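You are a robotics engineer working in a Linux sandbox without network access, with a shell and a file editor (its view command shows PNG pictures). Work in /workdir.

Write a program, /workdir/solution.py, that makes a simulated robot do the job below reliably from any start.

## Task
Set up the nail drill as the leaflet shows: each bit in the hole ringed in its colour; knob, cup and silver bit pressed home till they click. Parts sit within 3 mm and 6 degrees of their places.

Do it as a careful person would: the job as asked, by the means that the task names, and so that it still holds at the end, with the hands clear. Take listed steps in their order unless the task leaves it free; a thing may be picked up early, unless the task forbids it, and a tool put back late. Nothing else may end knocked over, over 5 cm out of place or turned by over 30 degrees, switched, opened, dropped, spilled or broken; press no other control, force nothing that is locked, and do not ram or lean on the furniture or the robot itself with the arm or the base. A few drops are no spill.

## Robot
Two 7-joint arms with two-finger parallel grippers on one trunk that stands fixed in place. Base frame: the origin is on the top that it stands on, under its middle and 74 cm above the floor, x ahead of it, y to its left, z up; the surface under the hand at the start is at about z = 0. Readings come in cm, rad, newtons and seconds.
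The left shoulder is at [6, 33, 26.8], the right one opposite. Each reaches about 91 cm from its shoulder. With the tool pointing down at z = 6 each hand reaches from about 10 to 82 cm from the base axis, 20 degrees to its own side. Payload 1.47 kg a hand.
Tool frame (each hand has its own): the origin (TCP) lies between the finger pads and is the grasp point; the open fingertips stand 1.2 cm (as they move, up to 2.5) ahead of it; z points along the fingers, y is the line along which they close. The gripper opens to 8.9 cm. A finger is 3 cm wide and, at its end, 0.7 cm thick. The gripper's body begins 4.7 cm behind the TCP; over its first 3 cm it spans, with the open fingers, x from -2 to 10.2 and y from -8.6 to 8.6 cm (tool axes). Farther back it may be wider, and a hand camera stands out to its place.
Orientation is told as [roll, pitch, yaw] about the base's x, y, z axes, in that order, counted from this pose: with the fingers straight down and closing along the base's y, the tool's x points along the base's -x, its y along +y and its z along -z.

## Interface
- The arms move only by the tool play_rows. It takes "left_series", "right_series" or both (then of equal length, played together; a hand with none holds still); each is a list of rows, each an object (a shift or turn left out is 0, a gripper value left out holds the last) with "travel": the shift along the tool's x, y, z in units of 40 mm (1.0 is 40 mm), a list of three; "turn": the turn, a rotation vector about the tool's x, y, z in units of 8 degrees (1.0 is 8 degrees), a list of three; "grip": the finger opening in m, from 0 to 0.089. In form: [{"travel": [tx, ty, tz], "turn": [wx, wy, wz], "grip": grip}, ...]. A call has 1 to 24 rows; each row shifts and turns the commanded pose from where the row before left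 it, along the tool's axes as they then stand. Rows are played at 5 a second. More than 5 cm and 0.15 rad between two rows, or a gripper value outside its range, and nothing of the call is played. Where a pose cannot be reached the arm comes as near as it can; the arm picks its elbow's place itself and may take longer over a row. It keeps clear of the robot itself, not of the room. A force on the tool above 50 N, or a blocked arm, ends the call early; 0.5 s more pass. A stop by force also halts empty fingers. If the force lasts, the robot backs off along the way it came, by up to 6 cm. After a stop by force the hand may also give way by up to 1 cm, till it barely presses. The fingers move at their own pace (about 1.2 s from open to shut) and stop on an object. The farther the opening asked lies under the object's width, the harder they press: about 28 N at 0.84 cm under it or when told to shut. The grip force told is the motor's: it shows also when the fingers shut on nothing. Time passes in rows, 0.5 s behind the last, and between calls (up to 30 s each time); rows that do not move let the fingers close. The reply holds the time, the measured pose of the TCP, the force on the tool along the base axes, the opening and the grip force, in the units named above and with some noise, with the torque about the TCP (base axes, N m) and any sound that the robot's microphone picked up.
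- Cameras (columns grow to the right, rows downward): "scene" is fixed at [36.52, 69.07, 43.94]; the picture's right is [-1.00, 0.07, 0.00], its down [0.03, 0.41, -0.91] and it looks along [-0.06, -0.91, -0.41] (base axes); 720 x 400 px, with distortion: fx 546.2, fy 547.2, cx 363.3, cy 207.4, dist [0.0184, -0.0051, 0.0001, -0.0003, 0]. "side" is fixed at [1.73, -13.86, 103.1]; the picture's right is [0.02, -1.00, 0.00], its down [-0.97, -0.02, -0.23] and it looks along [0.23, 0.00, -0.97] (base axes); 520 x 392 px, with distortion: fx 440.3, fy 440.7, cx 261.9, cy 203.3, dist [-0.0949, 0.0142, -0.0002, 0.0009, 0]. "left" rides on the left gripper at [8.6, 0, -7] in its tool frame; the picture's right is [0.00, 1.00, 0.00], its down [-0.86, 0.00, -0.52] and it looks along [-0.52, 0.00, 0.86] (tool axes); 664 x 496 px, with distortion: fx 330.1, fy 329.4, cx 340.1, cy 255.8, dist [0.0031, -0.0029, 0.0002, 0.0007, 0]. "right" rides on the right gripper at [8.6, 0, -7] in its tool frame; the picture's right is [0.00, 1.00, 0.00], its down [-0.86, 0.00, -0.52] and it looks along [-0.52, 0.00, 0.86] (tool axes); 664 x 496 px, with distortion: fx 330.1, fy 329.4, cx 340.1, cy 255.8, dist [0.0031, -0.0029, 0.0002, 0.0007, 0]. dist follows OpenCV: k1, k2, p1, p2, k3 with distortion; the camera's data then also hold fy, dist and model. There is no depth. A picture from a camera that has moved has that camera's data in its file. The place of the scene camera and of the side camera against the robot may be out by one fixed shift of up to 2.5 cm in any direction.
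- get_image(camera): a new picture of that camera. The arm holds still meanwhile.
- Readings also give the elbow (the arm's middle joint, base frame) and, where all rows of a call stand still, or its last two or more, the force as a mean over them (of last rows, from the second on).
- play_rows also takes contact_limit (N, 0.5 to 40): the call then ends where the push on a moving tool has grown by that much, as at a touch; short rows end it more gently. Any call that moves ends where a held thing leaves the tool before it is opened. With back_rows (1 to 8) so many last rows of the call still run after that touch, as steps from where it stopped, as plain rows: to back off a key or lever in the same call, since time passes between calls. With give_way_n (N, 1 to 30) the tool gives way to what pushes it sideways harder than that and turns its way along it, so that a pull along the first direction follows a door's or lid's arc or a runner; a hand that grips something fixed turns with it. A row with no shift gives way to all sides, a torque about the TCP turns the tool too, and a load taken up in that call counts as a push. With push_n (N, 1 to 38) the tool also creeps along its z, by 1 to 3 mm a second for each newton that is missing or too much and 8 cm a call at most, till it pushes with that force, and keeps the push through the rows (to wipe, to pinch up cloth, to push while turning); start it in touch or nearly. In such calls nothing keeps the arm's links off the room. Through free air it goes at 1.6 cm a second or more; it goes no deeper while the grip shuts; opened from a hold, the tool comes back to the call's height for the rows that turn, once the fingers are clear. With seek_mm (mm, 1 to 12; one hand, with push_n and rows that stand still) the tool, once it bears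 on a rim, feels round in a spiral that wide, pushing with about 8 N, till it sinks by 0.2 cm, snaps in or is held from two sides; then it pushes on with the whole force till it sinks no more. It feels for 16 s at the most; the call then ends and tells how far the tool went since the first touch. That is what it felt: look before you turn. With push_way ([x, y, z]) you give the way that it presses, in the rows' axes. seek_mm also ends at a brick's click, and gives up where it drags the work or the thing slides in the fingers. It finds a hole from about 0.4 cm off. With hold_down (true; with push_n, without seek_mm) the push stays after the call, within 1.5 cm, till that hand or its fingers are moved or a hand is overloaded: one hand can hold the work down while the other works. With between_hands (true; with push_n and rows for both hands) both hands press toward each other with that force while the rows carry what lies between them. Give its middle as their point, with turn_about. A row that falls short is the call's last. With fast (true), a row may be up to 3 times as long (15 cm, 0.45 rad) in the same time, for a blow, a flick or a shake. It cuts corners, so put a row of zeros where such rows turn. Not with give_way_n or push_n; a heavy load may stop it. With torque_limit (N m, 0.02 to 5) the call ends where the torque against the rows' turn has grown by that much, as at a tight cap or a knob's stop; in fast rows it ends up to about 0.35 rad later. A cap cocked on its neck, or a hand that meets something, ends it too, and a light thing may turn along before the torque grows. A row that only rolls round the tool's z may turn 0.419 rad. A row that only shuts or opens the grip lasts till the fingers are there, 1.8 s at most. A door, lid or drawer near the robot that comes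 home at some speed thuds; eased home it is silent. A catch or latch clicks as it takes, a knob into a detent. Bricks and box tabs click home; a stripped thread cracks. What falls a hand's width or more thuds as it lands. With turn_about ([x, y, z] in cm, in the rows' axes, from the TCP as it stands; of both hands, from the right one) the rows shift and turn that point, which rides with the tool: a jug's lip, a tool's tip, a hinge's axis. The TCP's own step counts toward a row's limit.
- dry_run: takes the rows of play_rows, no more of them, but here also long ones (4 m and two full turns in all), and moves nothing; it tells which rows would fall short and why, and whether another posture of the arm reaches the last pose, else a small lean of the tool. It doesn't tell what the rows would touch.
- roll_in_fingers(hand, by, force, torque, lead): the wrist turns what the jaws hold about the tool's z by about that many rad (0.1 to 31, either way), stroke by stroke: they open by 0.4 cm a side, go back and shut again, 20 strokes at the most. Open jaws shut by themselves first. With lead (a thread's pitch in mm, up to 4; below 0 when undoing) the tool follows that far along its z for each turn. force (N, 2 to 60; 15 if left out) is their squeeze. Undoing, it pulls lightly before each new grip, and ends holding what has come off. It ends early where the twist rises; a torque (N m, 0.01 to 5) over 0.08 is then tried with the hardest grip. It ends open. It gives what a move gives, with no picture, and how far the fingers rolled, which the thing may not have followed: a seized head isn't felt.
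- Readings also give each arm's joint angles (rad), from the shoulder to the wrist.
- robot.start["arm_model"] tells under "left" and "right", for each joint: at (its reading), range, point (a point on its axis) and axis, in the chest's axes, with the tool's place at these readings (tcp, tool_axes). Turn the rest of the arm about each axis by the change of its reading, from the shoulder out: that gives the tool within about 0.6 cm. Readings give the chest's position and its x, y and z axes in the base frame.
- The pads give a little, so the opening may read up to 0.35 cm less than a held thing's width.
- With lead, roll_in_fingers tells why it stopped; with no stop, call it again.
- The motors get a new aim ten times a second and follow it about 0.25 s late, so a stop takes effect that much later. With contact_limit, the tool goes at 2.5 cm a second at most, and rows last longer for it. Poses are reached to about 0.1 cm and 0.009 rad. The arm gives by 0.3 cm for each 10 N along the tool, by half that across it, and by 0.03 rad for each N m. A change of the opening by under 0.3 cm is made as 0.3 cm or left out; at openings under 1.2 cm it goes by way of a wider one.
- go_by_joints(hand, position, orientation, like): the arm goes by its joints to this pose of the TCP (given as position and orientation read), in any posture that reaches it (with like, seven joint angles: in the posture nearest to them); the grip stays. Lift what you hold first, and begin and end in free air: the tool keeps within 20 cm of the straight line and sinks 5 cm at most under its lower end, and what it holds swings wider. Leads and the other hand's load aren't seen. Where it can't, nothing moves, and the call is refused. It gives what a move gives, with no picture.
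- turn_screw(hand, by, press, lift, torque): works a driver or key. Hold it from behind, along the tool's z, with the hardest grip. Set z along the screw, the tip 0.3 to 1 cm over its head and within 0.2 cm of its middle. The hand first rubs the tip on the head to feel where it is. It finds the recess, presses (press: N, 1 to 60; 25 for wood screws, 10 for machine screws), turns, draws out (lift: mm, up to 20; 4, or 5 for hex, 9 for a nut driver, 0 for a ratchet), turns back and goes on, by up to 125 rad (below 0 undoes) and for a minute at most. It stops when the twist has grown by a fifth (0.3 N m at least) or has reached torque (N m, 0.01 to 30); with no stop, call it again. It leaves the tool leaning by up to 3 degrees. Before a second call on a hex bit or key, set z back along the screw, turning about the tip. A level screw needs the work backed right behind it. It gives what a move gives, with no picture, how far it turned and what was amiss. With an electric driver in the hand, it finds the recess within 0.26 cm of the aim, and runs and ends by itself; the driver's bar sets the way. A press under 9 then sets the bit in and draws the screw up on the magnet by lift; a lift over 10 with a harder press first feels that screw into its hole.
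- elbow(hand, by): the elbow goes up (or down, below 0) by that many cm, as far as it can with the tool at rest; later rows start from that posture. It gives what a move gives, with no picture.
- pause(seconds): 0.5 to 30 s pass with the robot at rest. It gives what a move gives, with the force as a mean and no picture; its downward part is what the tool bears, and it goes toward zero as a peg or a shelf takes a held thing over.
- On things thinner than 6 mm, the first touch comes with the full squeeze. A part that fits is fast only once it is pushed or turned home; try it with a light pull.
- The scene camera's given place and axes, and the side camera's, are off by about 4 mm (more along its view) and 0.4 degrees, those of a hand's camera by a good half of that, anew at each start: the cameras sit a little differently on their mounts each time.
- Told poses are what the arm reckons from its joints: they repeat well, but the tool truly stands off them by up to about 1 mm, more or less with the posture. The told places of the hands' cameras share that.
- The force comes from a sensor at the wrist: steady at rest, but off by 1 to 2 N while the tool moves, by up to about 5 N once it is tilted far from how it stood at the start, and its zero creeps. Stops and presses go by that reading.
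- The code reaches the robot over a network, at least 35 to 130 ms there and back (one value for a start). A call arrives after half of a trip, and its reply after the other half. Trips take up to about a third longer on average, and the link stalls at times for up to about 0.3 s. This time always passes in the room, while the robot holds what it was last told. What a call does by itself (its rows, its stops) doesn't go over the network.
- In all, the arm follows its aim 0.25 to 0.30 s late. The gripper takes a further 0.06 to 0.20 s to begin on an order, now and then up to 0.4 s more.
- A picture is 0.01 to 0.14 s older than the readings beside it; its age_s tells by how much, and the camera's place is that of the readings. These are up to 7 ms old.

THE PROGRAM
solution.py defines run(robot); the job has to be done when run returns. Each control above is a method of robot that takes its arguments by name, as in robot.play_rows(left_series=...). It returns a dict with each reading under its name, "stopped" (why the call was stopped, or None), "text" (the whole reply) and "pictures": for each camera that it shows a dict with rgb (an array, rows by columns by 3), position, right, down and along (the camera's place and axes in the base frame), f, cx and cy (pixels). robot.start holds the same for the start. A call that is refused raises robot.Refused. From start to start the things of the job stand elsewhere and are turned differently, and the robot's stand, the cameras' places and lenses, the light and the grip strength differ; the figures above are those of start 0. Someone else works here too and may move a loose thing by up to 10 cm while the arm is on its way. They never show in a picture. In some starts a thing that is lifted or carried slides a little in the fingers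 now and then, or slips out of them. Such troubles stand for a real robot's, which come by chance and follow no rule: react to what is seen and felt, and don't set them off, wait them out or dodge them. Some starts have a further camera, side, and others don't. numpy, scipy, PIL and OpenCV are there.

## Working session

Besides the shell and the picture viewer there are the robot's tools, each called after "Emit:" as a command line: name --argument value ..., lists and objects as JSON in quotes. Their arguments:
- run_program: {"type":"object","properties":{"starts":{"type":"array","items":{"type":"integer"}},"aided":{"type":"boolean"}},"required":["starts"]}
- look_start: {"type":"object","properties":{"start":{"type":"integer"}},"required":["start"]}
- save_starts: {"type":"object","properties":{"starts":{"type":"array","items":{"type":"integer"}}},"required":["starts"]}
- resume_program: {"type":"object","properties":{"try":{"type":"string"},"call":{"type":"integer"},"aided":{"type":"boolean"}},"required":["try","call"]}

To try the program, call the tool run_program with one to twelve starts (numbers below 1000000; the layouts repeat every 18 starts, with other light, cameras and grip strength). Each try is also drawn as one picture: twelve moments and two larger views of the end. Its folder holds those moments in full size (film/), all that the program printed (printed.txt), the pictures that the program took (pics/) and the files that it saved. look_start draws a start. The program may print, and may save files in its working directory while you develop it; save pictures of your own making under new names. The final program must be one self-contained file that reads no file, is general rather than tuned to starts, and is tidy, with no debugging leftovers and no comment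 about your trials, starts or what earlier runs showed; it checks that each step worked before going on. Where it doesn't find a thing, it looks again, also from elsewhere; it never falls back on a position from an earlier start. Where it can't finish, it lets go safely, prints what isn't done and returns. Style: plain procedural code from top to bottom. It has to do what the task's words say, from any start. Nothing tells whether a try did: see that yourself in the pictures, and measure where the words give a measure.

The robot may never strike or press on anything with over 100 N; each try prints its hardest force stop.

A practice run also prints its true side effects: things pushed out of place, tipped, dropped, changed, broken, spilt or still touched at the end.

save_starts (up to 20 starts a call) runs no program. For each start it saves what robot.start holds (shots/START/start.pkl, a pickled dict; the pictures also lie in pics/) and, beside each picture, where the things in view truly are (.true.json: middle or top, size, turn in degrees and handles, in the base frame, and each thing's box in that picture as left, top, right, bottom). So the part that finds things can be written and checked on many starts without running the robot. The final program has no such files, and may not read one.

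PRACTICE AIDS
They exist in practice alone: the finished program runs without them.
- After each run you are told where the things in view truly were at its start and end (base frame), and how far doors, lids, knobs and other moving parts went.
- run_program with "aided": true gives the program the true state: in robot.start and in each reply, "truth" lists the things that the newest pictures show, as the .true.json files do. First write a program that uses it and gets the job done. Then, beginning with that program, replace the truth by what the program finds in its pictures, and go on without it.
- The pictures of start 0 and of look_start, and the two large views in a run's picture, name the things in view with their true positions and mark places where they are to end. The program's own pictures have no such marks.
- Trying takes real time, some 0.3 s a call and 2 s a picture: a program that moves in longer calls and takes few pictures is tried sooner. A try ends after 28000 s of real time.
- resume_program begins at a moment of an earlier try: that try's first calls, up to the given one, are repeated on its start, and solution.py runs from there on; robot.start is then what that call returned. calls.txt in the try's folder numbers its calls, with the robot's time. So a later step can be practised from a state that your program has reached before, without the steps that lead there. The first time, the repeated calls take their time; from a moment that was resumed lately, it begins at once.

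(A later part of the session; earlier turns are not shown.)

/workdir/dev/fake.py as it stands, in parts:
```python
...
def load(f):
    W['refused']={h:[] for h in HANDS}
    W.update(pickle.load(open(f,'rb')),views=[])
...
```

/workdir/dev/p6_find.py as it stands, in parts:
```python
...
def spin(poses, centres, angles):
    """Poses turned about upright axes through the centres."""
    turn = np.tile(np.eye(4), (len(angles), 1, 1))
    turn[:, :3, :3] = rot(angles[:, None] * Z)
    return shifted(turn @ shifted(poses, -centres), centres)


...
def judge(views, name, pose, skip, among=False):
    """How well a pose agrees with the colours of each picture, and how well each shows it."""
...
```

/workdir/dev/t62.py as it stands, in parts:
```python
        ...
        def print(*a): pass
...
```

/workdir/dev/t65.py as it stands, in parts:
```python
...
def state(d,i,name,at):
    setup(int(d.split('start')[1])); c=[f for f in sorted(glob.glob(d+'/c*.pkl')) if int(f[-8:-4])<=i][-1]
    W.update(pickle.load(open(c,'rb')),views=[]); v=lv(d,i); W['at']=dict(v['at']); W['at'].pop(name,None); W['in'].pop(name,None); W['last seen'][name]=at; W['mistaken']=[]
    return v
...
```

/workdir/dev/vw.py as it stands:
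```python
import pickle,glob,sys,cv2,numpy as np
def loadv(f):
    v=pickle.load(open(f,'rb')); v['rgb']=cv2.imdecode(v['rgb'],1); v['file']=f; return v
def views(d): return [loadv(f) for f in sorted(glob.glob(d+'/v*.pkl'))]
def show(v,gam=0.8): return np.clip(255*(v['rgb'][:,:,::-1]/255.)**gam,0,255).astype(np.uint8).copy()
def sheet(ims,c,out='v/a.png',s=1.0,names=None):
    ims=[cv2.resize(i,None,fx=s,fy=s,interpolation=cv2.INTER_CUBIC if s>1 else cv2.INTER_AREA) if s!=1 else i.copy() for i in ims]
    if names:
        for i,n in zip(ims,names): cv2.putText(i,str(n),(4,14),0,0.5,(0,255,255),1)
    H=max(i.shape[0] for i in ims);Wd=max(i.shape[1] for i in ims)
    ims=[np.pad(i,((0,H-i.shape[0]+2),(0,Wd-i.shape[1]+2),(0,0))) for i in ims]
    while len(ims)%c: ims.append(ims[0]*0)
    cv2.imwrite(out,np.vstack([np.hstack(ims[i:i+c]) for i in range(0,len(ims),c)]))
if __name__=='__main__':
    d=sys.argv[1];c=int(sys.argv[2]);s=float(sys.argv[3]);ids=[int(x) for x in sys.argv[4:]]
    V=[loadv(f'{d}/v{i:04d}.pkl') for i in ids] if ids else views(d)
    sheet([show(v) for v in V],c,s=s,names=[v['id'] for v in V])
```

```bash
cd /workdir; cat dev/p3_plan.py
```

```text
# ---------------------------------------------------------------- what is in the way

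def slab(pose, size, rounding=0.0):
    """A box with rounded upright edges that stands on the pose's origin."""
    half = np.array(size, float) / 2
    return np.r_[inv(pose @ frame(half * Z))[:3].ravel(), half, rounding]


def post(foot, head, radius):
    axis = np.subtract(head, foot)
    return slab(axis_frame(foot, axis), (2 * radius, 2 * radius, np.linalg.norm(axis)), radius)


TRUNK = [post((-0.7, 0, 0), (-0.7, 0, 5.2), 5.4), post((-0.7, 0, 5), (-0.7, 0, 7), 4.2),
         slab(frame((-2.2, 0, 6.8)), (19.6, 5.6, 3.8), 0.5), post((-0.5, 0, 9), (-17, 0, 70), 2.2),
         post((-6.2, 0, 30), (-17, 0, 70), 5),
         slab(frame((-15, 0, 64)), (20, 26, 22), 3)]
TRUNK += [part for y in (-33, 33) for part in (post((6, y, 0), (6, y, 17), 4.8), post((6, y, 0), (6, y, 1.4), 6.5),
                                               slab(frame((-1, y, 0)), (6, 6, 8)))]
# The zones round the arms' columns that the robot keeps its hands out of.
KEEP_OUT = [zone for y in (-33, 33) for zone in (slab(frame((4.65, y, 3.15)), (20, 14, 6.8), 7),
                                                 post((6.7, y, 3.15), (6.7, y, 17), 6))]


def gaps(points, slabs):
    """The distance from each point to the nearest slab."""
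    slabs = np.array(slabs, np.float32)
    flat = points.reshape(-1, 3).astype(np.float32)
    x, y, z = (np.abs(flat @ slabs[:, 4 * i:4 * i + 3].T + slabs[:, 4 * i + 3]) - slabs[:, 12 + i] for i in range(3))
    x, y = x + slabs[:, 15], y + slabs[:, 15]
    side = np.sqrt(np.maximum(x, 0) ** 2 + np.maximum(y, 0) ** 2) + np.minimum(np.maximum(x, y), 0) - slabs[:, 15]
    gap = np.sqrt(np.maximum(side, 0) ** 2 + np.maximum(z, 0) ** 2) + np.minimum(np.maximum(side, z), 0)
    return gap.min(1).reshape(points.shape[:-1])


def obstacles(skip=()):
    """The trunk, the wall and the things that are known, as slabs."""
    slabs = TRUNK + KEEP_OUT + W["walls"]
    for name, pose in list(W["at"].items()) + [(name, W["tool"][hand] @ grip) for hand, (name, grip) in W["held"].items()]:
        if name not in skip:
            slabs += slabs_of(name, pose)
    return slabs


def hand_slabs(tool, width):
    """A hand with its fingers and its camera, as slabs."""
    slabs = [slab(tool @ frame((0, 0, -21)), (7, 12, 16.4), 3), slab(tool @ frame((-4.4, 0, -14)), (3.8, 6, 7), 1),
             slab(tool @ frame((9, 0, -10.8)), (5, 4, 5.8), 1), slab(tool @ frame((5, 0, -11.7)), (5, 2.2, 3.2), 1)]
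    for finger in finger_poses(width):
        joints = apply(tool @ finger, [(0, -4.2, 0.9), (0, -6, 2.8), (0, -7.6, 5 - 0.08 * width - 0.013 * width ** 2)])
        slabs += slabs_of("finger", tool @ finger) + [post(joints[0], joints[1], 1.4), post(joints[1], joints[2], 1.5)]
    return slabs


def occluders(skip=()):
    """What can hide a thing from a camera."""
    return TRUNK + [one for name, pose in W["at"].items() if name not in skip for one in slabs_of(name, pose)]


def other_hand(hand):
    return HANDS[1 - HANDS.index(hand)]


FINGER_SWEEP = 2.6


def robot_balls(hand, q):
    """Centres and radii of the balls that cover an arm with its open hand."""
    links = link_poses(hand, q)
    balls = np.vstack([BODY_BALLS, [(0, y, z, FINGER_SWEEP) for y in (-5.5, 5.5) for z in (-4.5, -0.5)]])
    centres = np.concatenate([arm_balls(hand, links), apply(links[:, 6] @ W["arm"][hand]["tool"], balls[:, :3])], 1)
    return centres, np.r_[ARM_BALLS[:, 4], balls[:, 3]]


def ball_gaps(centres, radii, others, other_radii):
    apart = np.sum(centres ** 2, -1)[..., None] + np.sum(others ** 2, -1)[..., None, :]
    apart -= 2 * centres @ np.swapaxes(others, -1, -2)
    return (np.sqrt(np.maximum(apart, 0)) - radii[:, None] - other_radii).min((-1, -2))


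def arm_room(hand, q, slabs, other=None):
    """The least gap of the arm's links to things, to the other arm and to its own hand."""
    centres, radii = robot_balls(hand, q)
    link = np.r_[ARM_BALLS[:, 0], np.full(len(radii) - len(ARM_BALLS), 7)]
    moving, near, far = (link > 2) & (link < 7), link < 4, (link > 5) & (radii != FINGER_SWEEP)
    room = (np.minimum(gaps(centres[:, moving], slabs), centres[:, moving, 2]) - radii[moving]).min(1)
    room = np.minimum(room, 1.5 * ball_gaps(centres[:, far], radii[far], centres[:, near], radii[near]) - 2.3)
    others, other_radii = robot_balls(other_hand(hand), W["q"][other_hand(hand)] if other is None else other)
    return np.minimum(room, ball_gaps(centres, radii, others.reshape(-1, 3), np.tile(other_radii, len(others))) - 2)


def hand_gaps(tools, width, slabs):
    """The least gaps of the gripper's body and of the fingers at many tool poses."""
    balls = hand_balls(width)
    slabs = np.array(slabs)
    near = [gaps(tools[:, :3, 3], [one]).min() < 24 for one in slabs]
    centres = apply(tools, balls[:, :3])
    gap = np.minimum(gaps(centres, slabs[near]) if any(near) else 9, centres[..., 2] + 0.15) - balls[:, 3]
    return gap[:, :len(BODY_BALLS)].min(1), gap[:, len(BODY_BALLS):].min(1)


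def free_room(hand, q, slabs):
    """The least gap of the arm, the hand and its load."""
    tools = tool_poses(hand, q)
    room = np.minimum(arm_room(hand, q, slabs) - 1, np.minimum(*hand_gaps(tools, W["width"][hand], slabs)))
    if W["held"].get(hand):
        name, grip = W["held"][hand]
        points = apply(tools @ grip, model(name)["skin"])
        room = np.minimum(room, np.minimum(gaps(points, slabs), points[..., 2]).min(1) - 0.5)
    return room


# ---------------------------------------------------------------- planning

def hand_costs(paths, width, slabs):
    """How cramped the hand is along each path of tool poses; infinite where it does not fit."""
    high, low = paths[:, 0], paths[:, 1]
    rise = high[:, :3, 3] - low[:, :3, 3]
    tools = np.stack([high, low] + [shifted(low, step) for step in (rise / 2, 1.5 * unit(rise), 0.6 * Z)], 1)
    body, fingers = (gap.reshape(len(paths), -1) for gap in hand_gaps(tools.reshape(-1, 4, 4), width, slabs))
    start, body, fingers = np.minimum(body[:, 0], fingers[:, 0]), body.min(1), fingers.min(1)
    cost = 3 * np.sum(np.clip([1 - body / 2.5, 1 - fingers / 0.5], 0, 9) ** 2, 0) + np.clip(3 - start, 0, 3) / 2
    return np.where((body > 0.4) & (fingers > 0.05) & (start > 1.2), cost, np.inf)


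def postures(hand, paths, slabs, other=None):
    """For each path of tool poses, the cost of the best posture that follows it, and that posture at its start."""
    low, high = W["arm"][hand]["range"]
    guesses = first_guesses(hand, paths[:, -1])
    guesses = np.concatenate([guesses, np.tile(W["q"][hand], (len(paths), 1, 1))], 1)
    count = guesses.shape[1]
    q, index = guesses.reshape(-1, 7), np.arange(len(paths) * count)
    cost, refused = np.zeros(len(q)), np.reshape(W["refused"][hand], (-1, 7))
    for step in range(paths.shape[1]):
        before = q
        q, arrived = solve(hand, paths[index // count, -1 - step], q, 7 if step else 16)
        arrived &= (np.abs(q - before).max(1) < 0.9) | (step == 0)
        q, index, cost = q[arrived], index[arrived], cost[arrived]
        if not len(q):
            break
        room = arm_room(hand, q, slabs, other)
        strain = np.sum(np.clip(1 - np.minimum(q - low, high - q) / 0.4, 0, 1) ** 2, 1) * 3
        strain += np.clip(1 - room / 5, 0, 1) ** 2 * 4 + 0.25 * np.abs(q[:, 2]) + 0.15 * np.abs(q[:, 4])
        strain += np.clip(0.95 - q[:, 3], 0, 1) * 3 + np.clip(0.35 - np.abs(q[:, 5]), 0, 1) * 4
        strain += 8 * (np.linalg.norm((q[:, None] - refused)[..., :6], axis=2) < 0.4).any(1)
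        fits = (room > 1.0) & (q[:, 3] > 0.5)
        q, index, cost = q[fits], index[fits], np.maximum(cost, strain)[fits]
        if not len(q):
            break
    costs, found = np.full(len(paths) * count, np.inf), np.zeros((len(paths) * count, 7))
    costs[index], found[index] = cost + (0.2 if hand in W["held"] else 0.06) * np.linalg.norm(q - W["q"][hand], axis=1), q
    best = costs.reshape(-1, count).argmin(1) + count * np.arange(len(paths))
    return costs[best], found[best]


def sweep(a, b):
    return np.linspace(a, b, 2 + int(np.abs(b - a).sum() / 0.07))


def route_aims(hand, ends, slabs, lane):
    """Postures for a search to head for: the ends, lifts from them, earlier ones, and ever wider random ones."""
    dice, count, tools = W["dice"], 300, tool_poses(hand, ends)
    lifts = np.array([[3 * Z, 7 * Z, -7 * tool[:3, 2], 16 * Z] for tool in tools]).transpose(1, 0, 2).reshape(-1, 3)
    yield from ends
    yield from solve(hand, shifted(np.tile(tools, (4, 1, 1)), lifts), np.tile(ends, (4, 1)), 8)[0]
    if not np.isfinite(lane):
        yield from np.repeat([W["park"].get(hand, ends[0])] + W["been"][hand][:-7:-1], 2, 0)
    for reach in (0.5, 0.7, 0.9, 1.2) if not np.isfinite(lane) else (0.1, 0.3, 0.6):
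        share = np.clip(dice.uniform(-0.4, 1.4, (count, 1)), 0, 1)
        aims = ends[0] + share * (ends[1] - ends[0])
        aims += dice.normal(-0.2 * np.eye(7)[1], reach, (count, 7)) * (dice.random((count, 7)) < 0.6)
        aims = np.clip(aims, *(W["arm"][hand]["range"] + [[0.15], [-0.15]]))
        if np.isfinite(lane):
            poses = tool_poses(hand, aims)
            poses[:, :3, 3] = (1 - share) * tools[0, :3, 3] + share * tools[1, :3, 3] + dice.normal(0, lane / 2 + 2, (count, 3))
            poses[:, 2, 3] = tools[:, 2, 3].max() + lane * dice.uniform(-0.5, 0.7, count)
            aims = solve(hand, poses, aims, 8)[0]
        yield from np.repeat(aims[(free_room(hand, aims, slabs) > 3) & (aims[:, 3] > 0.6)][:50], 2, 0)


def off_lane(places, ends):
    """How far places lie above the higher end of a straight way, or well to its side."""
    way = ends[1, :2] - ends[0, :2]
    along = np.clip((places[:, :2] - ends[0, :2]) @ way / (way @ way + 1e-6), 0, 1)
    aside = np.linalg.norm(places[:, :2] - ends[0, :2] - along[:, None] * way, axis=1)
    return np.maximum(places[:, 2] - ends[:, 2].max(), (aside - 6) / 2)


def route(hand, goal):
    """Postures that lead to the goal through free air, or None; a load is carried as low and straight as can be."""
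    for margin, lane in ((2.2, 3.5), (1.8, 9), (1.5, 18)) * (hand in W["held"]) + ((2.5, np.inf), (1.5, np.inf)):
        way = find_way(hand, goal, margin, lane)
        if way is not None:
            return way
    return None


def find_way(hand, goal, margin, lane):
    """Grows a tree of free moves from either end until they meet."""
    ends, slabs = np.array([W["q"][hand], goal]), obstacles(W["held"].get(hand, ())[:1])
    end_room, end_places = free_room(hand, ends, slabs) - 0.3, tool_poses(hand, ends)[:, :3, 3]
    if end_room[1] < -0.8:
        return None
    refused = np.reshape(W["refused"][hand], (-1, 7))
    berth = np.minimum(0.6, 0.9 * np.linalg.norm(ends[:, None] - refused, axis=2).min(0))

    def advance(a, b):
        steps = sweep(a, b)
        for first in range(0, len(steps), 30):
            q = steps[first:first + 30]
            need = np.minimum(margin, (end_room + 4 * np.linalg.norm(q[:, None] - ends, axis=2)).min(1))
            shunned = (np.linalg.norm(q[:, None] - refused, axis=2) < berth).any(1)
            shunned |= off_lane(tool_poses(hand, q)[:, :3, 3], end_places) > lane
            tight = np.flatnonzero((free_room(hand, q, slabs) < need) | shunned)
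            if len(tight):
                return steps[int(0.7 * max(0, first + tight[0] - 1))], False
        return b, True

    def grow(tree, aim):
        way = min(tree, key=lambda way: np.linalg.norm((way[-1] - aim) * (1, 1, 0.8, 1, 0.5, 0.6, 0.3)))
        q, arrived = advance(way[-1], aim)
        if arrived or np.abs(q - way[-1]).max() > 0.04:
            tree.append(way + [q])
        return arrived

    trees = [[ends[0]]], [[goal]]
    for count, aim in enumerate(route_aims(hand, ends, slabs, lane)):
        one, other = trees[count % 2], trees[1 - count % 2]
        grow(one, aim)
        if grow(other, one[-1][-1]):
            way, short = trees[0][-1] + trees[1][-1][-2::-1], [0]
            while short[-1] < len(way) - 1:
                skips = (i for i in range(len(way) - 1, short[-1] + 1, -1) if advance(way[short[-1]], way[i])[1])
                short.append(next(skips, short[-1] + 1))
            return [way[i] for i in short[1:]]
    return None


# ---------------------------------------------------------------- moving

class Trouble(Exception):
    """A step did not work; its text says why."""


def note(reply):
    """Takes over the readings of a reply."""
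    for hand in HANDS:
        turn = Rotation.from_euler("xyz", reply[hand + "_orientation"]).as_matrix() @ TOOL_DOWN
        W["tool"][hand] = frame(reply[hand + "_position"], turn)
        W["q"][hand] = np.array(reply[hand + "_joint angles"])
        W["width"][hand] = float(np.clip(reply[hand + "_width"], 0, OPEN))
    heard = reply.get("text", "").partition("heard:")[2].partition("\n")[0]
    W["clicks"] += "snap" in heard or "click" in heard
    return reply


def rows_between(a, b, step):
    count = int(np.ceil(max(np.linalg.norm(b[:3, 3] - a[:3, 3]) / step,
                            np.linalg.norm(turn_between(a, b)) / min(0.13, step / 12), 1)))
    rows = []
    for i in range(count):
        change = inv(between(a, b, i / count)) @ between(a, b, (i + 1) / count)
        rows.append({"travel": (change[:3, 3] / 4).tolist(),
                     "turn": (turn_between(np.eye(4), change) / np.radians(8)).tolist()})
    return rows


def play(hand, rows, **options):
    """Plays rows until they end or something stops them."""
    for first in range(0, len(rows), 24):
        reply = note(W["robot"].play_rows(**{hand + "_series": rows[first:first + 24]}, **options))
        if reply["stopped"]:
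            break
    return reply


def move(hand, *legs, **options):
    """Straight moves; each leg is a tool pose and the length of its rows. To fall short counts as a stop."""
    rows, pose = [], W["tool"][hand]
    for goal, step in legs:
        rows += rows_between(pose, goal, step)
        pose = goal
    reply = play(hand, rows, **options)
    tool = W["tool"][hand]
    missed = np.linalg.norm(tool[:3, 3] - pose[:3, 3]) > 0.25 or np.linalg.norm(turn_between(tool, pose)) > 0.03
    if missed and "out of reach" in reply["text"] and not reply["stopped"]:
        W["refused"][hand].append(W["q"][hand])
        reply = {**play(hand, rows_between(pose, tool, 1.5)), "stopped": "out of reach"}
    return reply


def set_width(hand, width):
    return play(hand, [{"grip": float(np.clip(width, 0, OPEN)) / 100}])


def swing(hand, goal, halvings=3):
    """One move by joints, halved where the tool would stray from its straight line or the arm refuses it."""
    q = sweep(W["q"][hand], goal)
    tools = tool_poses(hand, q)
    places = tools[:, :3, 3]
    stray = np.linalg.norm(places - np.linspace(places[0], places[-1], len(q)), axis=1).max()
    if not halvings or stray < 15 and places[:, 2].min() > min(places[0, 2], places[-1, 2]) - 3:
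        angles = Rotation.from_matrix(tools[-1, :3, :3] @ TOOL_DOWN).as_euler("xyz")
        try:
            reply = note(W["robot"].go_by_joints(hand=hand, position=places[-1].tolist(), orientation=angles.tolist(),
                                                 like=goal.tolist()))
            if reply["stopped"]:
                raise Trouble(f"the {hand} arm was stopped on its way: {reply['stopped']}")
            if np.abs(W["q"][hand] - goal).max() < 0.7:
                return True
            halvings = 0
        except W["robot"].Refused:
            pass
        if not halvings:
            W["refused"][hand].append(goal)
            return False
    middle = q[np.argmax(np.minimum(np.abs(q[:, 5]), 0.4) - 3 * np.linspace(-0.5, 0.5, len(q)) ** 2)]
    return swing(hand, middle, halvings - 1) and swing(hand, goal, halvings - 1)


def travel(hand, goal):
    """Brings an arm through free air to a posture."""
    there = np.abs(tool_poses(hand, goal)[0] - W["tool"][hand])
    if np.abs(goal - W["q"][hand]).max() < 0.15 and there[:3, 3].max() < 0.25 and there[:3, :3].max() < 0.02:
        return
    for _ in range(4):
        way = route(hand, goal)
        if way is None:
            break
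        W["been"][hand] += [W["q"][hand]] + way[:-1]
        if all(swing(hand, q) for q in way):
            return
        if np.abs(W["q"][hand] - goal).max() < 0.3:
            break
    raise Trouble(f"the {hand} arm has no free way")
```

```bash
cd /workdir; cat dev/env.py; cat dev/log.py | head -120; cat dev/p5_fit.py
```

```text
import sys,os,pickle,glob,time,json
sys.path.insert(0,'/workdir/dev')
for _f in sorted(glob.glob('/workdir/dev/p[0-9]_*.py')): exec(compile(open(_f).read(),_f,'exec'))
from vw import *
np.set_printoptions(precision=3,suppress=True,linewidth=180)
class _R: pass
def setup(layout=0):
    r=_R(); r.start=pickle.load(open(f'/workdir/shots/{layout%18}/start.pkl','rb')); begin(r)
setup(0)
def oldview(f,hand,width=8.87):
    p=pickle.load(open(f,'rb')); cam=told_camera(p)
    return prepare(dict(hand=hand,rgb=p['rgb'],tool=cam@inv(W['told mount'][hand]),camera=cam,focal=np.array([p['f'],p['fy']]),centre=np.array([p['cx'],p['cy']]),dist=p['dist'],width=width,id=os.path.basename(f)[:-4]))
_prep=prepare
def prepare(v):
    if 'other hand' not in v:
        o=other_hand(v['hand']);v['other hand']=hand_slabs(tool_poses(o,v['q'][o])[0],8.9) if 'q' in v else []
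    return _prep(v)
def log(*a):
    if os.environ.get("V"): print(*a)
def lv(d,i): return prepare(loadv(f'{d}/v{i:04d}.pkl'))
def overlay(v,items,centre=None,h=None,size=440,others=(),gam=0.7,found=False):
    """items: list of (name, pose)"""
    P=[(n,p,contours(v,n,p,others)) for n,p in items]
    if centre is None:
        n,p=items[0]; u=project(v,apply(p,model(n)['skin'])); centre=(u.min(0)+u.max(0))/2
        if h is None: h=max(14,(u.max(0)-u.min(0)).max()*0.62)
    s=size/(2*h)
    M=np.array([[s,0,size/2-s*centre[0]],[0,s,size/2-s*centre[1]]])
    im=cv2.warpAffine(show(v,gam),M,(size,size),flags=cv2.INTER_CUBIC)
    for n,p,(loc,st) in P:
        if not len(loc): continue
        a=project(v,apply(p,loc-st*0.22))@M[:,:2].T+M[:,2]; b=project(v,apply(p,loc+st*0.22))@M[:,:2].T+M[:,2]
        for x,y in zip(a,b): cv2.line(im,tuple(int(t*16) for t in x),tuple(int(t*16) for t in y),(0,255,0),1,cv2.LINE_AA,4)
    return im
def pp(p): return f"{p[:3,3].round(2)} z{p[:3,2].round(3)} yaw{np.degrees(yaw_of(p)):.1f}"
TN={'nail drill base':'base','bit block':'block','green bullet bit':'green bit','yellow barrel bit':'yellow bit','blue ball bit':'blue bit','red drum bit':'red bit','wire brush':'brush','orange sanding sleeve':'orange sleeve','purple sanding sleeve':'purple sleeve','clear hood':'hood','drill handpiece':'handpiece','speed knob':'knob','charging cup':'cup','bit strip':'rack','pink cone bit':'pink bit','white flame bit':'white bit','handpiece rest':'rest','silver carbide bit':'silver bit','nail drill leaflet':'leaflet'}
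def true_pose(x):
    n=TN[x['name']]; R=rot(Z*np.radians(x['yaw']))@rot(X*np.radians(x['tilt'] if x['tilt']>10 else 0))
    if n=='leaflet': return n,frame(x['centre'],R)@frame((0,-x['size'][1]/2,-x['size'][2]/2))
    p=frame(x['centre'],R)@frame((0,0,-x['size'][2]/2))
    if x['tilt']==0 and x['foot_top_z'][0]==0: p[2,3]=0
    return n,p
def truth_of(V):
    T={}
    for v in V:
        for x in v.get('truth') or []:
            if x['name'] not in TN: print('unknown',x);continue
            n,p=true_pose(x)
            if 'sleeve' in n:
                k=[m for m in T if m.startswith(n) and np.linalg.norm(T[m][:3,3]-p[:3,3])<1]
                n=k[0] if k else n+' '+str(1+sum(m.startswith(n) for m in T))
            T.setdefault(n,p)
    return T


# ================================================================ development only
import pickle as _pickle, time as _time, traceback as _tb
_LOG = open("log.txt", "a", buffering=1)
_T0 = _time.time()
_N = [0]
np.set_printoptions(precision=2, suppress=True, linewidth=200)


def log(*a):
    print(f"[{_N[0]:4d} {W.get('clock', 0):6.1f} {_time.time() - _T0:5.0f} cpu{_time.process_time():4.0f}]", *a, file=_LOG)


def pp(p):
    return f"{p[:3, 3].round(2)} z{p[:3, 2].round(3)} yaw{np.degrees(yaw_of(p)):.1f}"


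class _Spy:
    def __init__(self, robot):
        self.r, self.start, self.Refused = robot, robot.start, robot.Refused

    def __getattr__(self, name):
        def call(**k):
            _N[0] += 1
            try:
                r = getattr(self.r, name)(**k)
            except self.Refused as e:
                _N[0] -= 1
                log("   REFUSED", name, str(e)[:200], np.round(k.get("like", 0), 2))
                raise
            W["clock"] = r.get("clock", W.get("clock", 0))
            if "truth" in r:
                W["truth"] = r["truth"]
            if name in ("play_rows", "go_by_joints"):
                h = k.get("hand") or ("left" if "left_series" in k else "right")
                o = {a: b for a, b in k.items() if a not in ("hand", "left_series", "right_series", "position", "orientation", "like")}
                n = len(k.get(h + "_series", []))
                extra = [l for l in r["text"].split("\n") if any(w in l.lower() for w in ("sound", "click", "thud", "short", "left the", "slid", "heard", "seek", "touch"))]
                dq = f" dq{np.abs(np.subtract(k['like'], r[h + '_joint angles'])).max():.2f} q{np.round(r[h + '_joint angles'], 1)}" if "like" in k else ""
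                log("   ", name[:4], h[0], n, o or "", r[h + "_position"], "F", r[h + "_contact_force"], "w", r[h + "_width"], "g", r[h + "_gripper_force"], dq,
                    "STOP " + str(r["stopped"])[:90] if r["stopped"] else "", [e[:200] for e in extra] or "")
            elif name == "dry_run":
                log("    dry", r["text"][:200])
            return r
        return call


_look = look


def look(hand):
    v = _look(hand)
    v["id"] = _N[0]
    d = {k: x for k, x in v.items() if k in ("hand", "rgb", "tool", "camera", "focal", "centre", "dist", "width", "q", "id", "other hand")}
    d["at"], d["held"], d["mount"], d["truth"] = dict(W["at"]), dict(W["held"]), dict(W["mount"]), W.get("truth")
    d["rgb"] = cv2.imencode(".png", d["rgb"])[1]
    _pickle.dump(d, open(f"v{_N[0]:04d}.pkl", "wb"))
    log("    look", hand, pp(v["tool"]))
    return v


_begin = begin


def begin(robot):
    _begin(_Spy(robot))


def keep(views, items):
    """Saves crops with the fitted outlines."""
    ims = []
    for v in views:
        n, p = items[0]
        u = project(v, apply(p, model(n)["skin"]))
        c, h = (u.min(0) + u.max(0)) / 2, max(60, np.ptp(u, axis=0).max() * 0.75)
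        s = 200 / h
        M = np.array([[s, 0, 200 - s * c[0]], [0, s, 200 - s * c[1]]])
        im = cv2.warpAffine((255 * (v["rgb"][:, :, ::-1] / 255.) ** 0.7).astype(np.uint8), M, (400, 400), flags=cv2.INTER_CUBIC)
        for k, (n, p) in enumerate(items):
            loc, st = contours(v, n, p, occluders((n,)))
            for e in project(v, apply(p, loc)) @ M[:, :2].T + M[:, 2]:
                cv2.circle(im, (int(e[0] * 16), int(e[1] * 16)), 12, (0, 255, 0) if k == 0 else (0, 200, 255), -1, cv2.LINE_AA, 4)
        ims.append(im)
    im = np.hstack(ims)
    cv2.putText(im, f"{_N[0]} {items[0][0]}", (4, 14), 0, 0.5, (0, 0, 255), 1)
    cv2.imwrite(f"k{_N[0]:04d}.jpg", im)


RESUME = None
LEFT = [99]


def checkpoint():
    d = {k: v for k, v in W.items() if k not in ("robot", "views", "models", "found")}
    _pickle.dump(d, open(f"c{_N[0]:04d}.pkl", "wb"))
    log("checkpoint")
    LEFT[0] -= 1
    if LEFT[0] < 0:
        raise Trouble("dev stop")


def resumed(robot):
    if RESUME:
        W.update(_pickle.load(open(RESUME, "rb")), robot=_Spy(robot), views=[])
        _N[0] = int(RESUME[-8:-4])
        W.setdefault("refused", {h: [] for h in HANDS})
        W.setdefault("clicks", 0), W.setdefault("faults", []), W.setdefault("mistaken", [])
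        W.setdefault("failed", {h: [] for h in HANDS}), W.setdefault("been", {h: [] for h in HANDS})
        note(robot.start)
    return RESUME


def said(reply):
    return [l[:400] for l in reply["text"].split("\n") if l and not l.startswith(("left_", "right_", "chest", "clock"))]


# ---------------------------------------------------------------- measuring by edges

SIDES = np.array([X, Y, Z, (X + Y) / 2 ** 0.5, (X - Y) / 2 ** 0.5])


def blocked(points, eye, slabs, grow=0.0):
    """Which slabs stand between each point and the eye."""
    slabs = np.array(slabs, np.float32).reshape(-1, 16)
    planes = (SIDES @ slabs[:, :12].reshape(-1, 3, 4)).astype(np.float32)
    corner = (slabs[:, 12] + slabs[:, 13] - 2 * slabs[:, 15]) / 2 ** 0.5 + slabs[:, 15]
    half = np.c_[slabs[:, 12:15], corner, corner] + np.float32(grow)
    points = np.asarray(points, np.float32)
    enter, leave = np.zeros((len(points), len(slabs)), np.float32), np.ones((len(points), len(slabs)), np.float32)
    for i in range(len(SIDES)):
        here = points @ planes[:, i, :3].T + planes[:, i, 3]
        rate = 1 / (eye.astype(np.float32) @ planes[:, i, :3].T + planes[:, i, 3] - here + np.float32(1e-6))
        middle, span = -here * rate, half[:, i] * np.abs(rate)
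        enter, leave = np.maximum(enter, middle - span), np.minimum(leave, middle + span)
    return enter < leave


def slabs_of(name, pose):
    return [slab(pose @ place, size, rounding) for place, size, rounding in model(name)["bulk"]]


def sample(image, pixels):
    """An image's values at pixels; zero outside it."""
    flat = pixels.reshape(-1, 2).astype(np.float32)
    grid = np.concatenate([flat, np.zeros((-len(flat) % 256 + 256, 2), np.float32)]).reshape(-1, 256, 2)
    values = cv2.remap(image, grid, None, cv2.INTER_LINEAR)
    return values.reshape(grid.size // 2, -1)[:len(flat)].reshape(pixels.shape[:-1] + image.shape[2:])


def self_hidden(name, points, owners, eye):
    """Which points on the pieces of a thing its other pieces hide; all in the thing's own frame."""
    own = blocked(points, eye, model(name)["slabs"], -0.02)
    own[np.arange(len(points)), owners] = False
    return own.any(1)


def hidden(view, points, others):
    eye = view["camera"][:3, 3]
    return blocked(points + 0.1 * unit(eye - points), eye, list(others) + view["other hand"], 0.03).any(1)


def contours(view, name, pose, others=()):
    """Points on the edges of a thing that a view shows, and their steps along the edge."""
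    shape = model(name)
    eye = apply(inv(pose), view["camera"][:3, 3])
    one, two = (np.sum((eye - shape["edge"]) * shape[side], 1) > 0 for side in ("one", "two"))
    shown = np.flatnonzero((one != two) | (one & shape["sharp"]))
    shown = shown[~self_hidden(name, shape["edge"][shown], shape["edge owner"][shown], eye)]
    points = apply(pose, shape["edge"][shown])
    shown = shown[~hidden(view, points, others) & (sample(view["free"], project(view, points)) > 0.99)]
    return shape["edge"][shown], shape["along"][shown]


def edge_offsets(view, points, steps, span):
    """How far off its point the nearest clear edge runs, across the expected one; in pixels."""
    pixels = project(view, points)
    along = project(view, points + steps / 2) - project(view, points - steps / 2)
    length = np.linalg.norm(along, axis=1) + 1e-9
    along /= length[:, None]
    across = along[:, ::-1] * (1, -1)
    offsets = np.arange(-span - 1.5, span + 1.6, 0.5)
    line = pixels[:, None] + offsets[:, None] * across[:, None]
    values = sum(sample(view["smooth"], line + k * np.clip(length / 3, 0.7, 3)[:, None, None] * along[:, None])
                 for k in (-1, 0, 1)) / 3
    slope = np.linalg.norm(values[:, 2:] - values[:, :-2], axis=2)
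    offsets = offsets[1:-1]
    peak = (slope[:, 1:-1] >= slope[:, 2:]) & (slope[:, 1:-1] > slope[:, :-2])
    liking = peak * np.minimum(slope[:, 1:-1], 9) ** 0.7 * np.exp(-0.5 * (offsets[1:-1] / (0.8 * span)) ** 2)
    best, row = liking.argmax(1) + 1, np.arange(len(points))
    before, top, after = slope[row, best - 1], slope[row, best], slope[row, best + 1]
    offset = offsets[best] + 0.25 * np.clip((before - after) / np.minimum(before - 2 * top + after, -1e-6), -1, 1)
    clear = np.clip((top - 1.0) / 4, 0, 1) * peak.any(1)
    return pixels, across, offset, clear, np.minimum(length, 8)


def align(sights, slack, axes, others=(), spans=(5, 3, 2, 2)):
    """The one motion that lays the edges of things on those in the pictures.

    Each sight is a view, a name and a pose; slack tells how far they may shift along and turn about the axes.
    Also gives the share of the edges that the pictures bear out, and their length in pixels.
    """
    slack, change, motion = np.array(slack, float), np.zeros(6), np.eye(4)
    nudges = [axes @ frame(*np.split(1e-3 * one, 2)) @ inv(axes) for one in np.eye(6)]
    for span in spans:
        rows, misses, weights, borne, total = [np.zeros((0, 6))], [], [], 0, 0
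        for view, name, pose in sights:
            pose = motion @ pose
            local, steps = contours(view, name, pose, others)
            if len(local):
                points = apply(pose, local)
                pixels, across, offset, clear, length = edge_offsets(view, points, steps @ pose[:3, :3].T, span)
                rows.append(np.column_stack([np.sum((project(view, apply(nudge, points)) - pixels) * across, 1) * 1e3
                                             for nudge in nudges]) * slack)
                misses += list(offset)
                weights += list(clear * length / 2)
                borne += np.sum(length * clear * (np.abs(offset) < 1.3))
                total += length.sum()
        rows, misses, step = np.vstack(rows), np.array(misses), np.zeros(6)
        for scale in (span / 2, span / 3, span / 4):
            weight = np.array(weights) / (1 + ((misses - rows @ step) / scale) ** 2)
            step = np.linalg.solve(rows.T @ (rows * weight[:, None]) + np.eye(6), rows.T @ (weight * misses) - change)
        change += step
        motion = axes @ frame(*np.split(change * slack, 2)) @ inv(axes)
    return motion, borne / max(total, 1), total


def fit(views, name, pose, slack, axes=None, **options):
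    """A thing's pose bettered by its edges; the slack counts about its middle and along the base's axes."""
    axes = frame(apply(pose, model(name)["middle"])) if axes is None else axes
    motion, borne, total = align([(view, name, pose) for view in views], slack, axes, **options)
    return motion @ pose, borne, total
```

```bash
cd /workdir; cat > dev/t66.py <<'E'
exec(open('/workdir/dev/env.py').read())
D=pickle.load(open('/workdir/dev/drops.pkl','rb')); last=None
for d,i,name,at,T,c,tilt in D:
    if (d,name)!=last:
        v=loadv(f'{d}/v{i:04d}.pkl'); x=[x for x in v['truth'] if x['centre']==c][0]
        print(d[14:],i,name,{k:x[k] for k in x if k not in('name','box')})
    last=d,name
E
python3 dev/t66.py | cut -c1-230
```

```text
36 178 yellow bit {'centre': [36.2, -0.3, 0.5], 'size': [1.0, 1.0, 4.4], 'yaw': 43.0, 'tilt': 90, 'foot_top_z': [-0.1, 1.1]}
36 393 purple sleeve 1 {'centre': [28.6, -14.6, 5.7], 'size': [1.3, 1.3, 1.9], 'yaw': -90.0, 'tilt': 90, 'foot_top_z': [5.0, 6.4]}
36 467 orange sleeve 2 {'centre': [41.8, -14.4, 0.7], 'size': [1.3, 1.3, 1.9], 'yaw': 86.0, 'tilt': 90, 'foot_top_z': [-0.2, 1.5]}
36 645 hood {'centre': [46.3, 9.9, 2.9], 'size': [15.7, 5.7, 5.5], 'yaw': -70.0, 'tilt': 90, 'foot_top_z': [0.0, 5.7]}
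36 735 knob {'centre': [26.9, -41.5, 0.9], 'size': [2.8, 2.8, 1.7], 'yaw': -172.0, 'tilt': 0, 'foot_top_z': [0.0, 1.7]}
39 83 red bit {'centre': [44.0, -9.0, 0.6], 'size': [1.2, 1.2, 3.7], 'yaw': -153.0, 'tilt': 90, 'foot_top_z': [-0.2, 1.3]}
39 145 blue bit {'centre': [45.2, 32.0, 0.4], 'size': [1.1, 1.1, 3.7], 'yaw': -70.0, 'tilt': 83, 'foot_top_z': [-0.5, 1.3]}
39 264 pink bit {'centre': [34.8, 39.6, 0.5], 'size': [0.9, 0.9, 4.3], 'yaw': 22.0, 'tilt': 92, 'foot_top_z': [-0.2, 1.2]}
39 353 orange sleeve 1 {'centre': [44.0, 21.1, 1.0], 'size': [1.3, 1.3, 1.9], 'yaw': 113.0, 'tilt': 180, 'foot_top_z': [0.0, 1.9]}
39 517 hood {'centre': [50.5, 31.3, 2.8], 'size': [15.7, 5.7, 5.5], 'yaw': 93.0, 'tilt': 180, 'foot_top_z': [0.0, 5.5]}
39 610 knob {'centre': [17.7, 9.2, 1.4], 'size': [2.8, 2.8, 1.7], 'yaw': 108.0, 'tilt': 90, 'foot_top_z': [-0.5, 3.3]}
39 663 brush {'centre': [40.3, 59.7, 0.6], 'size': [1.2, 1.2, 6.2], 'yaw': 70.0, 'tilt': 90, 'foot_top_z': [-0.2, 1.5]}
39 756 handpiece {'centre': [7.6, -6.8, 1.2], 'size': [2.4, 2.4, 12.0], 'yaw': 27.0, 'tilt': 90, 'foot_top_z': [-0.2, 2.6]}
40 47 block {'centre': [32.5, -9.0, 6.5], 'size': [15.0, 5.0, 3.4], 'yaw': -90.0, 'tilt': 3, 'foot_top_z': [4.4, 8.5]}
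40 241 pink bit {'centre': [32.2, -9.8, 6.9], 'size': [0.9, 0.9, 4.3], 'yaw': 74.0, 'tilt': 92, 'foot_top_z': [6.2, 7.5]}
40 523 purple sleeve 2 {'centre': [26.0, -16.3, 5.7], 'size': [1.3, 1.3, 1.9], 'yaw': 86.0, 'tilt': 90, 'foot_top_z': [4.7, 6.6]}
40 566 hood {'centre': [46.4, -6.3, 2.8], 'size': [15.7, 5.7, 5.5], 'yaw': -48.0, 'tilt': 180, 'foot_top_z': [0.0, 5.5]}
42 86 red bit {'centre': [26.8, -10.7, 5.6], 'size': [1.2, 1.2, 3.7], 'yaw': -82.0, 'tilt': 90, 'foot_top_z': [4.8, 6.3]}
42 339 purple sleeve 1 {'centre': [33.2, -22.4, 5.2], 'size': [1.3, 1.3, 1.9], 'yaw': -93.0, 'tilt': 167, 'foot_top_z': [4.0, 6.3]}
42 530 purple sleeve 2 {'centre': [29.1, -18.5, 6.0], 'size': [1.3, 1.3, 1.9], 'yaw': 119.0, 'tilt': 0, 'foot_top_z': [5.0, 6.9]}
42 586 hood {'centre': [47.0, -0.5, 2.8], 'size': [15.7, 5.7, 5.5], 'yaw': 100.0, 'tilt': 0, 'foot_top_z': [0.0, 5.5]}
42 634 knob {'centre': [24.4, -22.9, 5.9], 'size': [2.8, 2.8, 1.7], 'yaw': 148.0, 'tilt': 0, 'foot_top_z': [5.0, 6.7]}
42 688 brush {'centre': [26.6, 0.9, 0.6], 'size': [1.2, 1.2, 6.2], 'yaw': 125.0, 'tilt': 90, 'foot_top_z': [-0.2, 1.5]}
45 90 red bit {'centre': [30.4, -9.9, 7.0], 'size': [1.2, 1.2, 3.7], 'yaw': -9.0, 'tilt': 90, 'foot_top_z': [6.2, 7.7]}
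45 163 green bit {'centre': [41.1, 11.7, 0.5], 'size': [1.0, 1.0, 4.7], 'yaw': 2.0, 'tilt': 90, 'foot_top_z': [-0.1, 1.1]}
45 347 pink bit {'centre': [31.4, 3.4, 0.5], 'size': [0.9, 0.9, 4.3], 'yaw': -178.0, 'tilt': 92, 'foot_top_z': [-0.2, 1.2]}
45 437 white bit {'centre': [34.0, 8.6, 0.3], 'size': [0.8, 0.8, 4.4], 'yaw': -23.0, 'tilt': 86, 'foot_top_z': [-0.3, 0.9]}
45 682 orange sleeve 1 {'centre': [48.5, -17.7, 0.7], 'size': [1.3, 1.3, 1.9], 'yaw': -84.0, 'tilt': 90, 'foot_top_z': [-0.1, 1.4]}
45 781 orange sleeve 2 {'centre': [35.7, -15.7, 6.0], 'size': [1.3, 1.3, 1.9], 'yaw': -93.0, 'tilt': 0, 'foot_top_z': [5.0, 6.9]}
45 853 hood {'centre': [46.4, 12.1, 3.9], 'size': [15.7, 5.7, 5.5], 'yaw': 154.0, 'tilt': 8, 'foot_top_z': [0.0, 7.7]}
45 996 cup {'centre': [53.5, -70.5, 1.8], 'size': [3.6, 3.6, 4.4], 'yaw': 100.0, 'tilt': 90, 'foot_top_z': [-0.2, 3.8]}
45 1050 handpiece {'centre': [27.5, -20.8, 6.2], 'size': [2.4, 2.4, 12.0], 'yaw': 88.0, 'tilt': 90, 'foot_top_z': [4.5, 7.9]}
51 300 orange sleeve 2 {'centre': [43.9, -5.6, 0.7], 'size': [1.3, 1.3, 1.9], 'yaw': 85.0, 'tilt': 90, 'foot_top_z': [-0.1, 1.5]}
51 376 hood {'centre': [9.2, 3.1, 2.8], 'size': [15.7, 5.7, 5.5], 'yaw': -90.0, 'tilt': 0, 'foot_top_z': [0.0, 5.5]}
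51 685 cup {'centre': [40.9, -21.4, 1.8], 'size': [3.6, 3.6, 4.4], 'yaw': 179.0, 'tilt': 90, 'foot_top_z': [-0.7, 4.3]}
51 727 handpiece {'centre': [38.1, -17.4, 1.2], 'size': [2.4, 2.4, 12.0], 'yaw': -11.0, 'tilt': 90, 'foot_top_z': [-0.1, 2.5]}
```

```bash
cd /workdir; cat > dev/t67.py <<'E'
exec(open('/workdir/dev/t65.py').read().split("def verdict")[0])
out=[];cache={}
for d,i,name,at,T,c,tilt in D:
    key=(d,name,tuple(c))
    if key not in cache and 30<tilt<150 and name!='hood':
        V=[state(d,j,name,at) for dd,j,nn,_,_,cc,_ in D if (dd,nn,tuple(cc))==key]
        P=spin(np.tile(T,(72,1,1)),np.tile(np.array(c,float),(72,1)),np.arange(72)*np.pi/36)
        S=[]
        for p in P:
            s,w=judge(V,name,p,(name,),True); S.append(s@w/(w.sum()+0.01))
        cache[key]=P[np.argmax(S)]; print(d[14:],name,np.argmax(S)*5,round(max(S),2),round(S[(np.argmax(S)+36)%72],2),flush=True)
    out.append((d,i,name,at,cache.get(key,T),c,tilt))
pickle.dump(out,open('/workdir/dev/drops.pkl','wb'))
E
cp dev/drops.pkl dev/drops0.pkl; time python3 dev/t67.py
```

```text
36 yellow bit 0 0.65 0.11
36 purple sleeve 1 355 0.72 0.69
36 orange sleeve 2 150 0.7 0.61
39 red bit 180 0.63 0.16
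39 blue bit 335 0.81 0.22
39 pink bit 175 0.7 0.16
39 knob 180 0.39 0.31
39 brush 0 0.6 0.33
39 handpiece 180 0.63 0.3
40 pink bit 180 0.71 0.25
40 purple sleeve 2 0 0.78 0.75
42 red bit 180 0.64 0.19
42 brush 0 0.53 0.34
45 red bit 180 0.65 0.27
45 green bit 0 0.6 0.07
45 pink bit 180 0.58 0.18
45 white bit 0 0.54 0.44
45 orange sleeve 1 90 0.65 0.55
45 cup 180 0.74 0.66
45 handpiece 180 0.74 0.44
51 orange sleeve 2 355 0.71 0.65
51 cup 5 0.69 0.61
51 handpiece 0 0.57 0.19
real	0m24.309s
user	0m33.164s
sys	0m0.251s
```

```bash
cd /workdir; sed -i "s/    return 'ok' if e<0.45 and c>0.96 else.*/    c=abs(c) if 'sleeve' in name or name in('cup','knob') else c\n&/" dev/t65.py; (python3 dev/t65.py 'start(36|39|40)' > /tmp/a.txt &  python3 dev/t65.py 'start(42|45|51)' > /tmp/b.txt; wait); sleep 20; cat /tmp/a.txt /tmp/b.txt | cut -c1-200
```

```text
36 yellow bit z0.5 t90: | 178 s16 ok 0.53/0.60 | 180 s16 REV 0.48/0.68 | 183 s14 ok 0.79/0.60 | 186 s16 ok 0.57/0.61 | 188 s16 ok 0.69/0.67
36 purple sleeve 1 z5.7 t90: | 393 s11 off 0.58/0.66 | 399 s19 ok 0.66/0.74 | 406 s19 ok 0.65/0.74
36 orange sleeve 2 z0.7 t90: | 467 s10 off 0.64/0.49 | 472 s20 off 0.54/0.52 | 474 s20 off 0.64/0.63
36 hood z2.9 t90: | 645 s12 ok 0.53/0.61 | 647 s20 ok 0.62/0.70 | 650 s19 ok 0.71/0.73
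36 knob z0.9 t0: | 735 s11 ok 0.76/0.71 | 739 s21 ok 0.62/0.58
39 red bit z0.6 t90: | 83 s5 REV 0.33/0.38 | 88 s11 ok 0.72/0.78 | 91 s21 ok 0.61/0.61
39 blue bit z0.4 t83: | 145 s8 off 0.61/0.57 | 149 s10 BAD 0.47/0.69 | 151 s19 ok 0.76/0.75
39 pink bit z0.5 t92: | 264 s9 BAD 0.45/0.18 | 266 s12 ok 0.67/0.62 | 268 s11 ok 0.73/0.68 | 270 s22 REV 0.34/0.44
39 orange sleeve 1 z1.0 t180: | 353 s12 ok 0.48/0.49 | 356 s19 none 0.26/0.22 | 358 s13 ok 0.37/0.39 | 362 s20 none 0.26/0.18 | 366 s11 ok 0.52/0.45
39 hood z2.8 t180: | 517 s13 ok 0.54/0.65 | 519 s20 BAD 0.39/0.64 | 522 s12 ok 0.85/0.84 | 525 s20 BAD 0.88/0.62 | 532 s19 ok 0.57/0.56
39 knob z1.4 t90: | 610 s11 none 0.24/0.34 | 612 s10 off 0.42/0.46 | 618 s11 ok 0.66/0.67 | 622 s21 none 0.31/0.32
39 brush z0.6 t90: | 663 s11 ok 0.77/0.77 | 665 s17 ok 0.56/0.56 | 667 s10 ok 0.40/0.41 | 669 s20 ok 0.51/0.50
39 handpiece z1.2 t90: | 756 s8 none 0.26/0.26 | 766 s6 ok 0.42/0.42 | 771 s23 off 0.43/0.55
40 block z6.5 t3: | 47 s13 none 0.21/0.58 | 49 s13 none 0.22/0.57 | 55 s9 none 0.26/0.49 | 61 s9 none 0.33/0.56 | 67 s14 none 0.19/0.71
40 pink bit z6.9 t92: | 241 s20 REV 0.37/0.62 | 243 s21 none 0.30/0.65 | 244 s21 none 0.33/0.63 | 246 s22 none 0.30/0.65 | 247 s22 none 0.26/0.65
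40 purple sleeve 2 z5.7 t90: | 523 s13 ok 0.62/0.70 | 526 s22 ok 0.68/0.76
40 hood z2.8 t180: | 566 s12 ok 0.71/0.73 | 570 s20 BAD 0.37/0.52 | 574 s15 ok 0.46/0.58 | 578 s19 ok 0.41/0.50
 {'ok': 33, 'REV': 4, 'off': 7, 'BAD': 5, 'none': 14}

42 red bit z5.6 t90: | 86 s12 BAD 0.34/0.61 | 91 s21 BAD 0.40/0.63 | 93 s21 BAD 0.36/0.61 | 95 s21 BAD 0.36/0.62 | 97 s21 BAD 0.39/0.61
42 purple sleeve 1 z5.2 t167: | 339 s12 off 0.43/0.47 | 342 s23 none 0.27/0.30 | 344 s11 off 0.37/0.33 | 346 s21 off 0.45/0.68
42 purple sleeve 2 z6.0 t0: | 530 s9 off 0.47/0.50 | 534 s22 off 0.58/0.64 | 536 s22 ok 0.58/0.64 | 540 s20 ok 0.54/0.63 | 545 s20 ok 0.60/0.67
42 hood z2.8 t0: | 586 s12 ok 0.54/0.53 | 590 s20 ok 0.78/0.79
42 knob z5.9 t0: | 634 s12 none 0.32/0.41 | 636 s12 ok 0.59/0.63 | 640 s20 ok 0.57/0.64
42 brush z0.6 t90: | 688 s12 REV 0.43/0.47 | 693 s14 ok 0.73/0.73 | 696 s19 REV 0.46/0.47
45 red bit z7.0 t90: | 90 s15 ok 0.59/0.67 | 93 s20 none 0.30/0.63
45 green bit z0.5 t90: | 163 s15 ok 0.66/0.64 | 165 s12 ok 0.72/0.72 | 168 s9 ok 0.62/0.63 | 170 s20 REV 0.44/0.57 | 172 s20 REV 0.52/0.52
45 pink bit z0.5 t92: | 347 s13 ok 0.59/0.55 | 349 s18 none 0.32/0.65 | 354 s12 ok 0.77/0.74 | 356 s20 none 0.32/0.66
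45 white bit z0.3 t86: | 437 s13 BAD 0.36/0.40 | 439 s15 ok 0.62/0.61 | 447 s20 none 0.31/0.43 | 448 s20 none 0.31/0.41 | 449 s20 REV 0.34/0.41
45 orange sleeve 1 z0.7 t90: | 682 s11 off 0.70/0.63 | 684 s20 off 0.70/0.34 | 690 s20 off 0.57/0.37
45 orange sleeve 2 z6.0 t0: | 781 s14 ok 0.46/0.52 | 784 s22 BAD 0.42/0.53 | 787 s23 none 0.32/0.51
45 hood z3.9 t8: | 853 s14 BAD 0.45/0.56 | 855 s20 BAD 0.39/0.46
45 cup z1.8 t90: | 996 s10 ok 0.81/0.81 | 998 s22 ok 0.72/0.71
45 handpiece z6.2 t90: | 1050 s10 none 0.31/0.34 | 1052 s13 none 0.33/0.41 | 1054 s11 none 0.26/0.34 | 1058 s9 none 0.29/0.38 | 1063 s12 none 0.23/0.31
51 orange sleeve 2 z0.7 t90: | 300 s11 off 0.51/0.68 | 303 s19 ok 0.66/0.66 | 305 s20 off 0.76/0.73
51 hood z2.8 t0: | 376 s7 none 0.15/0.18 | 378 s11 ok 0.61/0.59 | 382 s20 ok 0.86/0.86 | 388 s20 ok 0.68/0.65 | 394 s20 ok 0.88/0.88
51 cup z1.8 t90: | 685 s11 ok 0.60/0.60 | 687 s20 ok 0.61/0.59
51 handpiece z1.2 t90: | 727 s10 ok 0.59/0.59 | 729 s20 ok 0.53/0.53 | 731 s20 ok 0.41/0.47 | 733 s20 ok 0.53/0.54 | 735 s20 ok 0.41/0.46
 {'BAD': 9, 'off': 10, 'none': 14, 'ok': 30, 'REV': 5}
```

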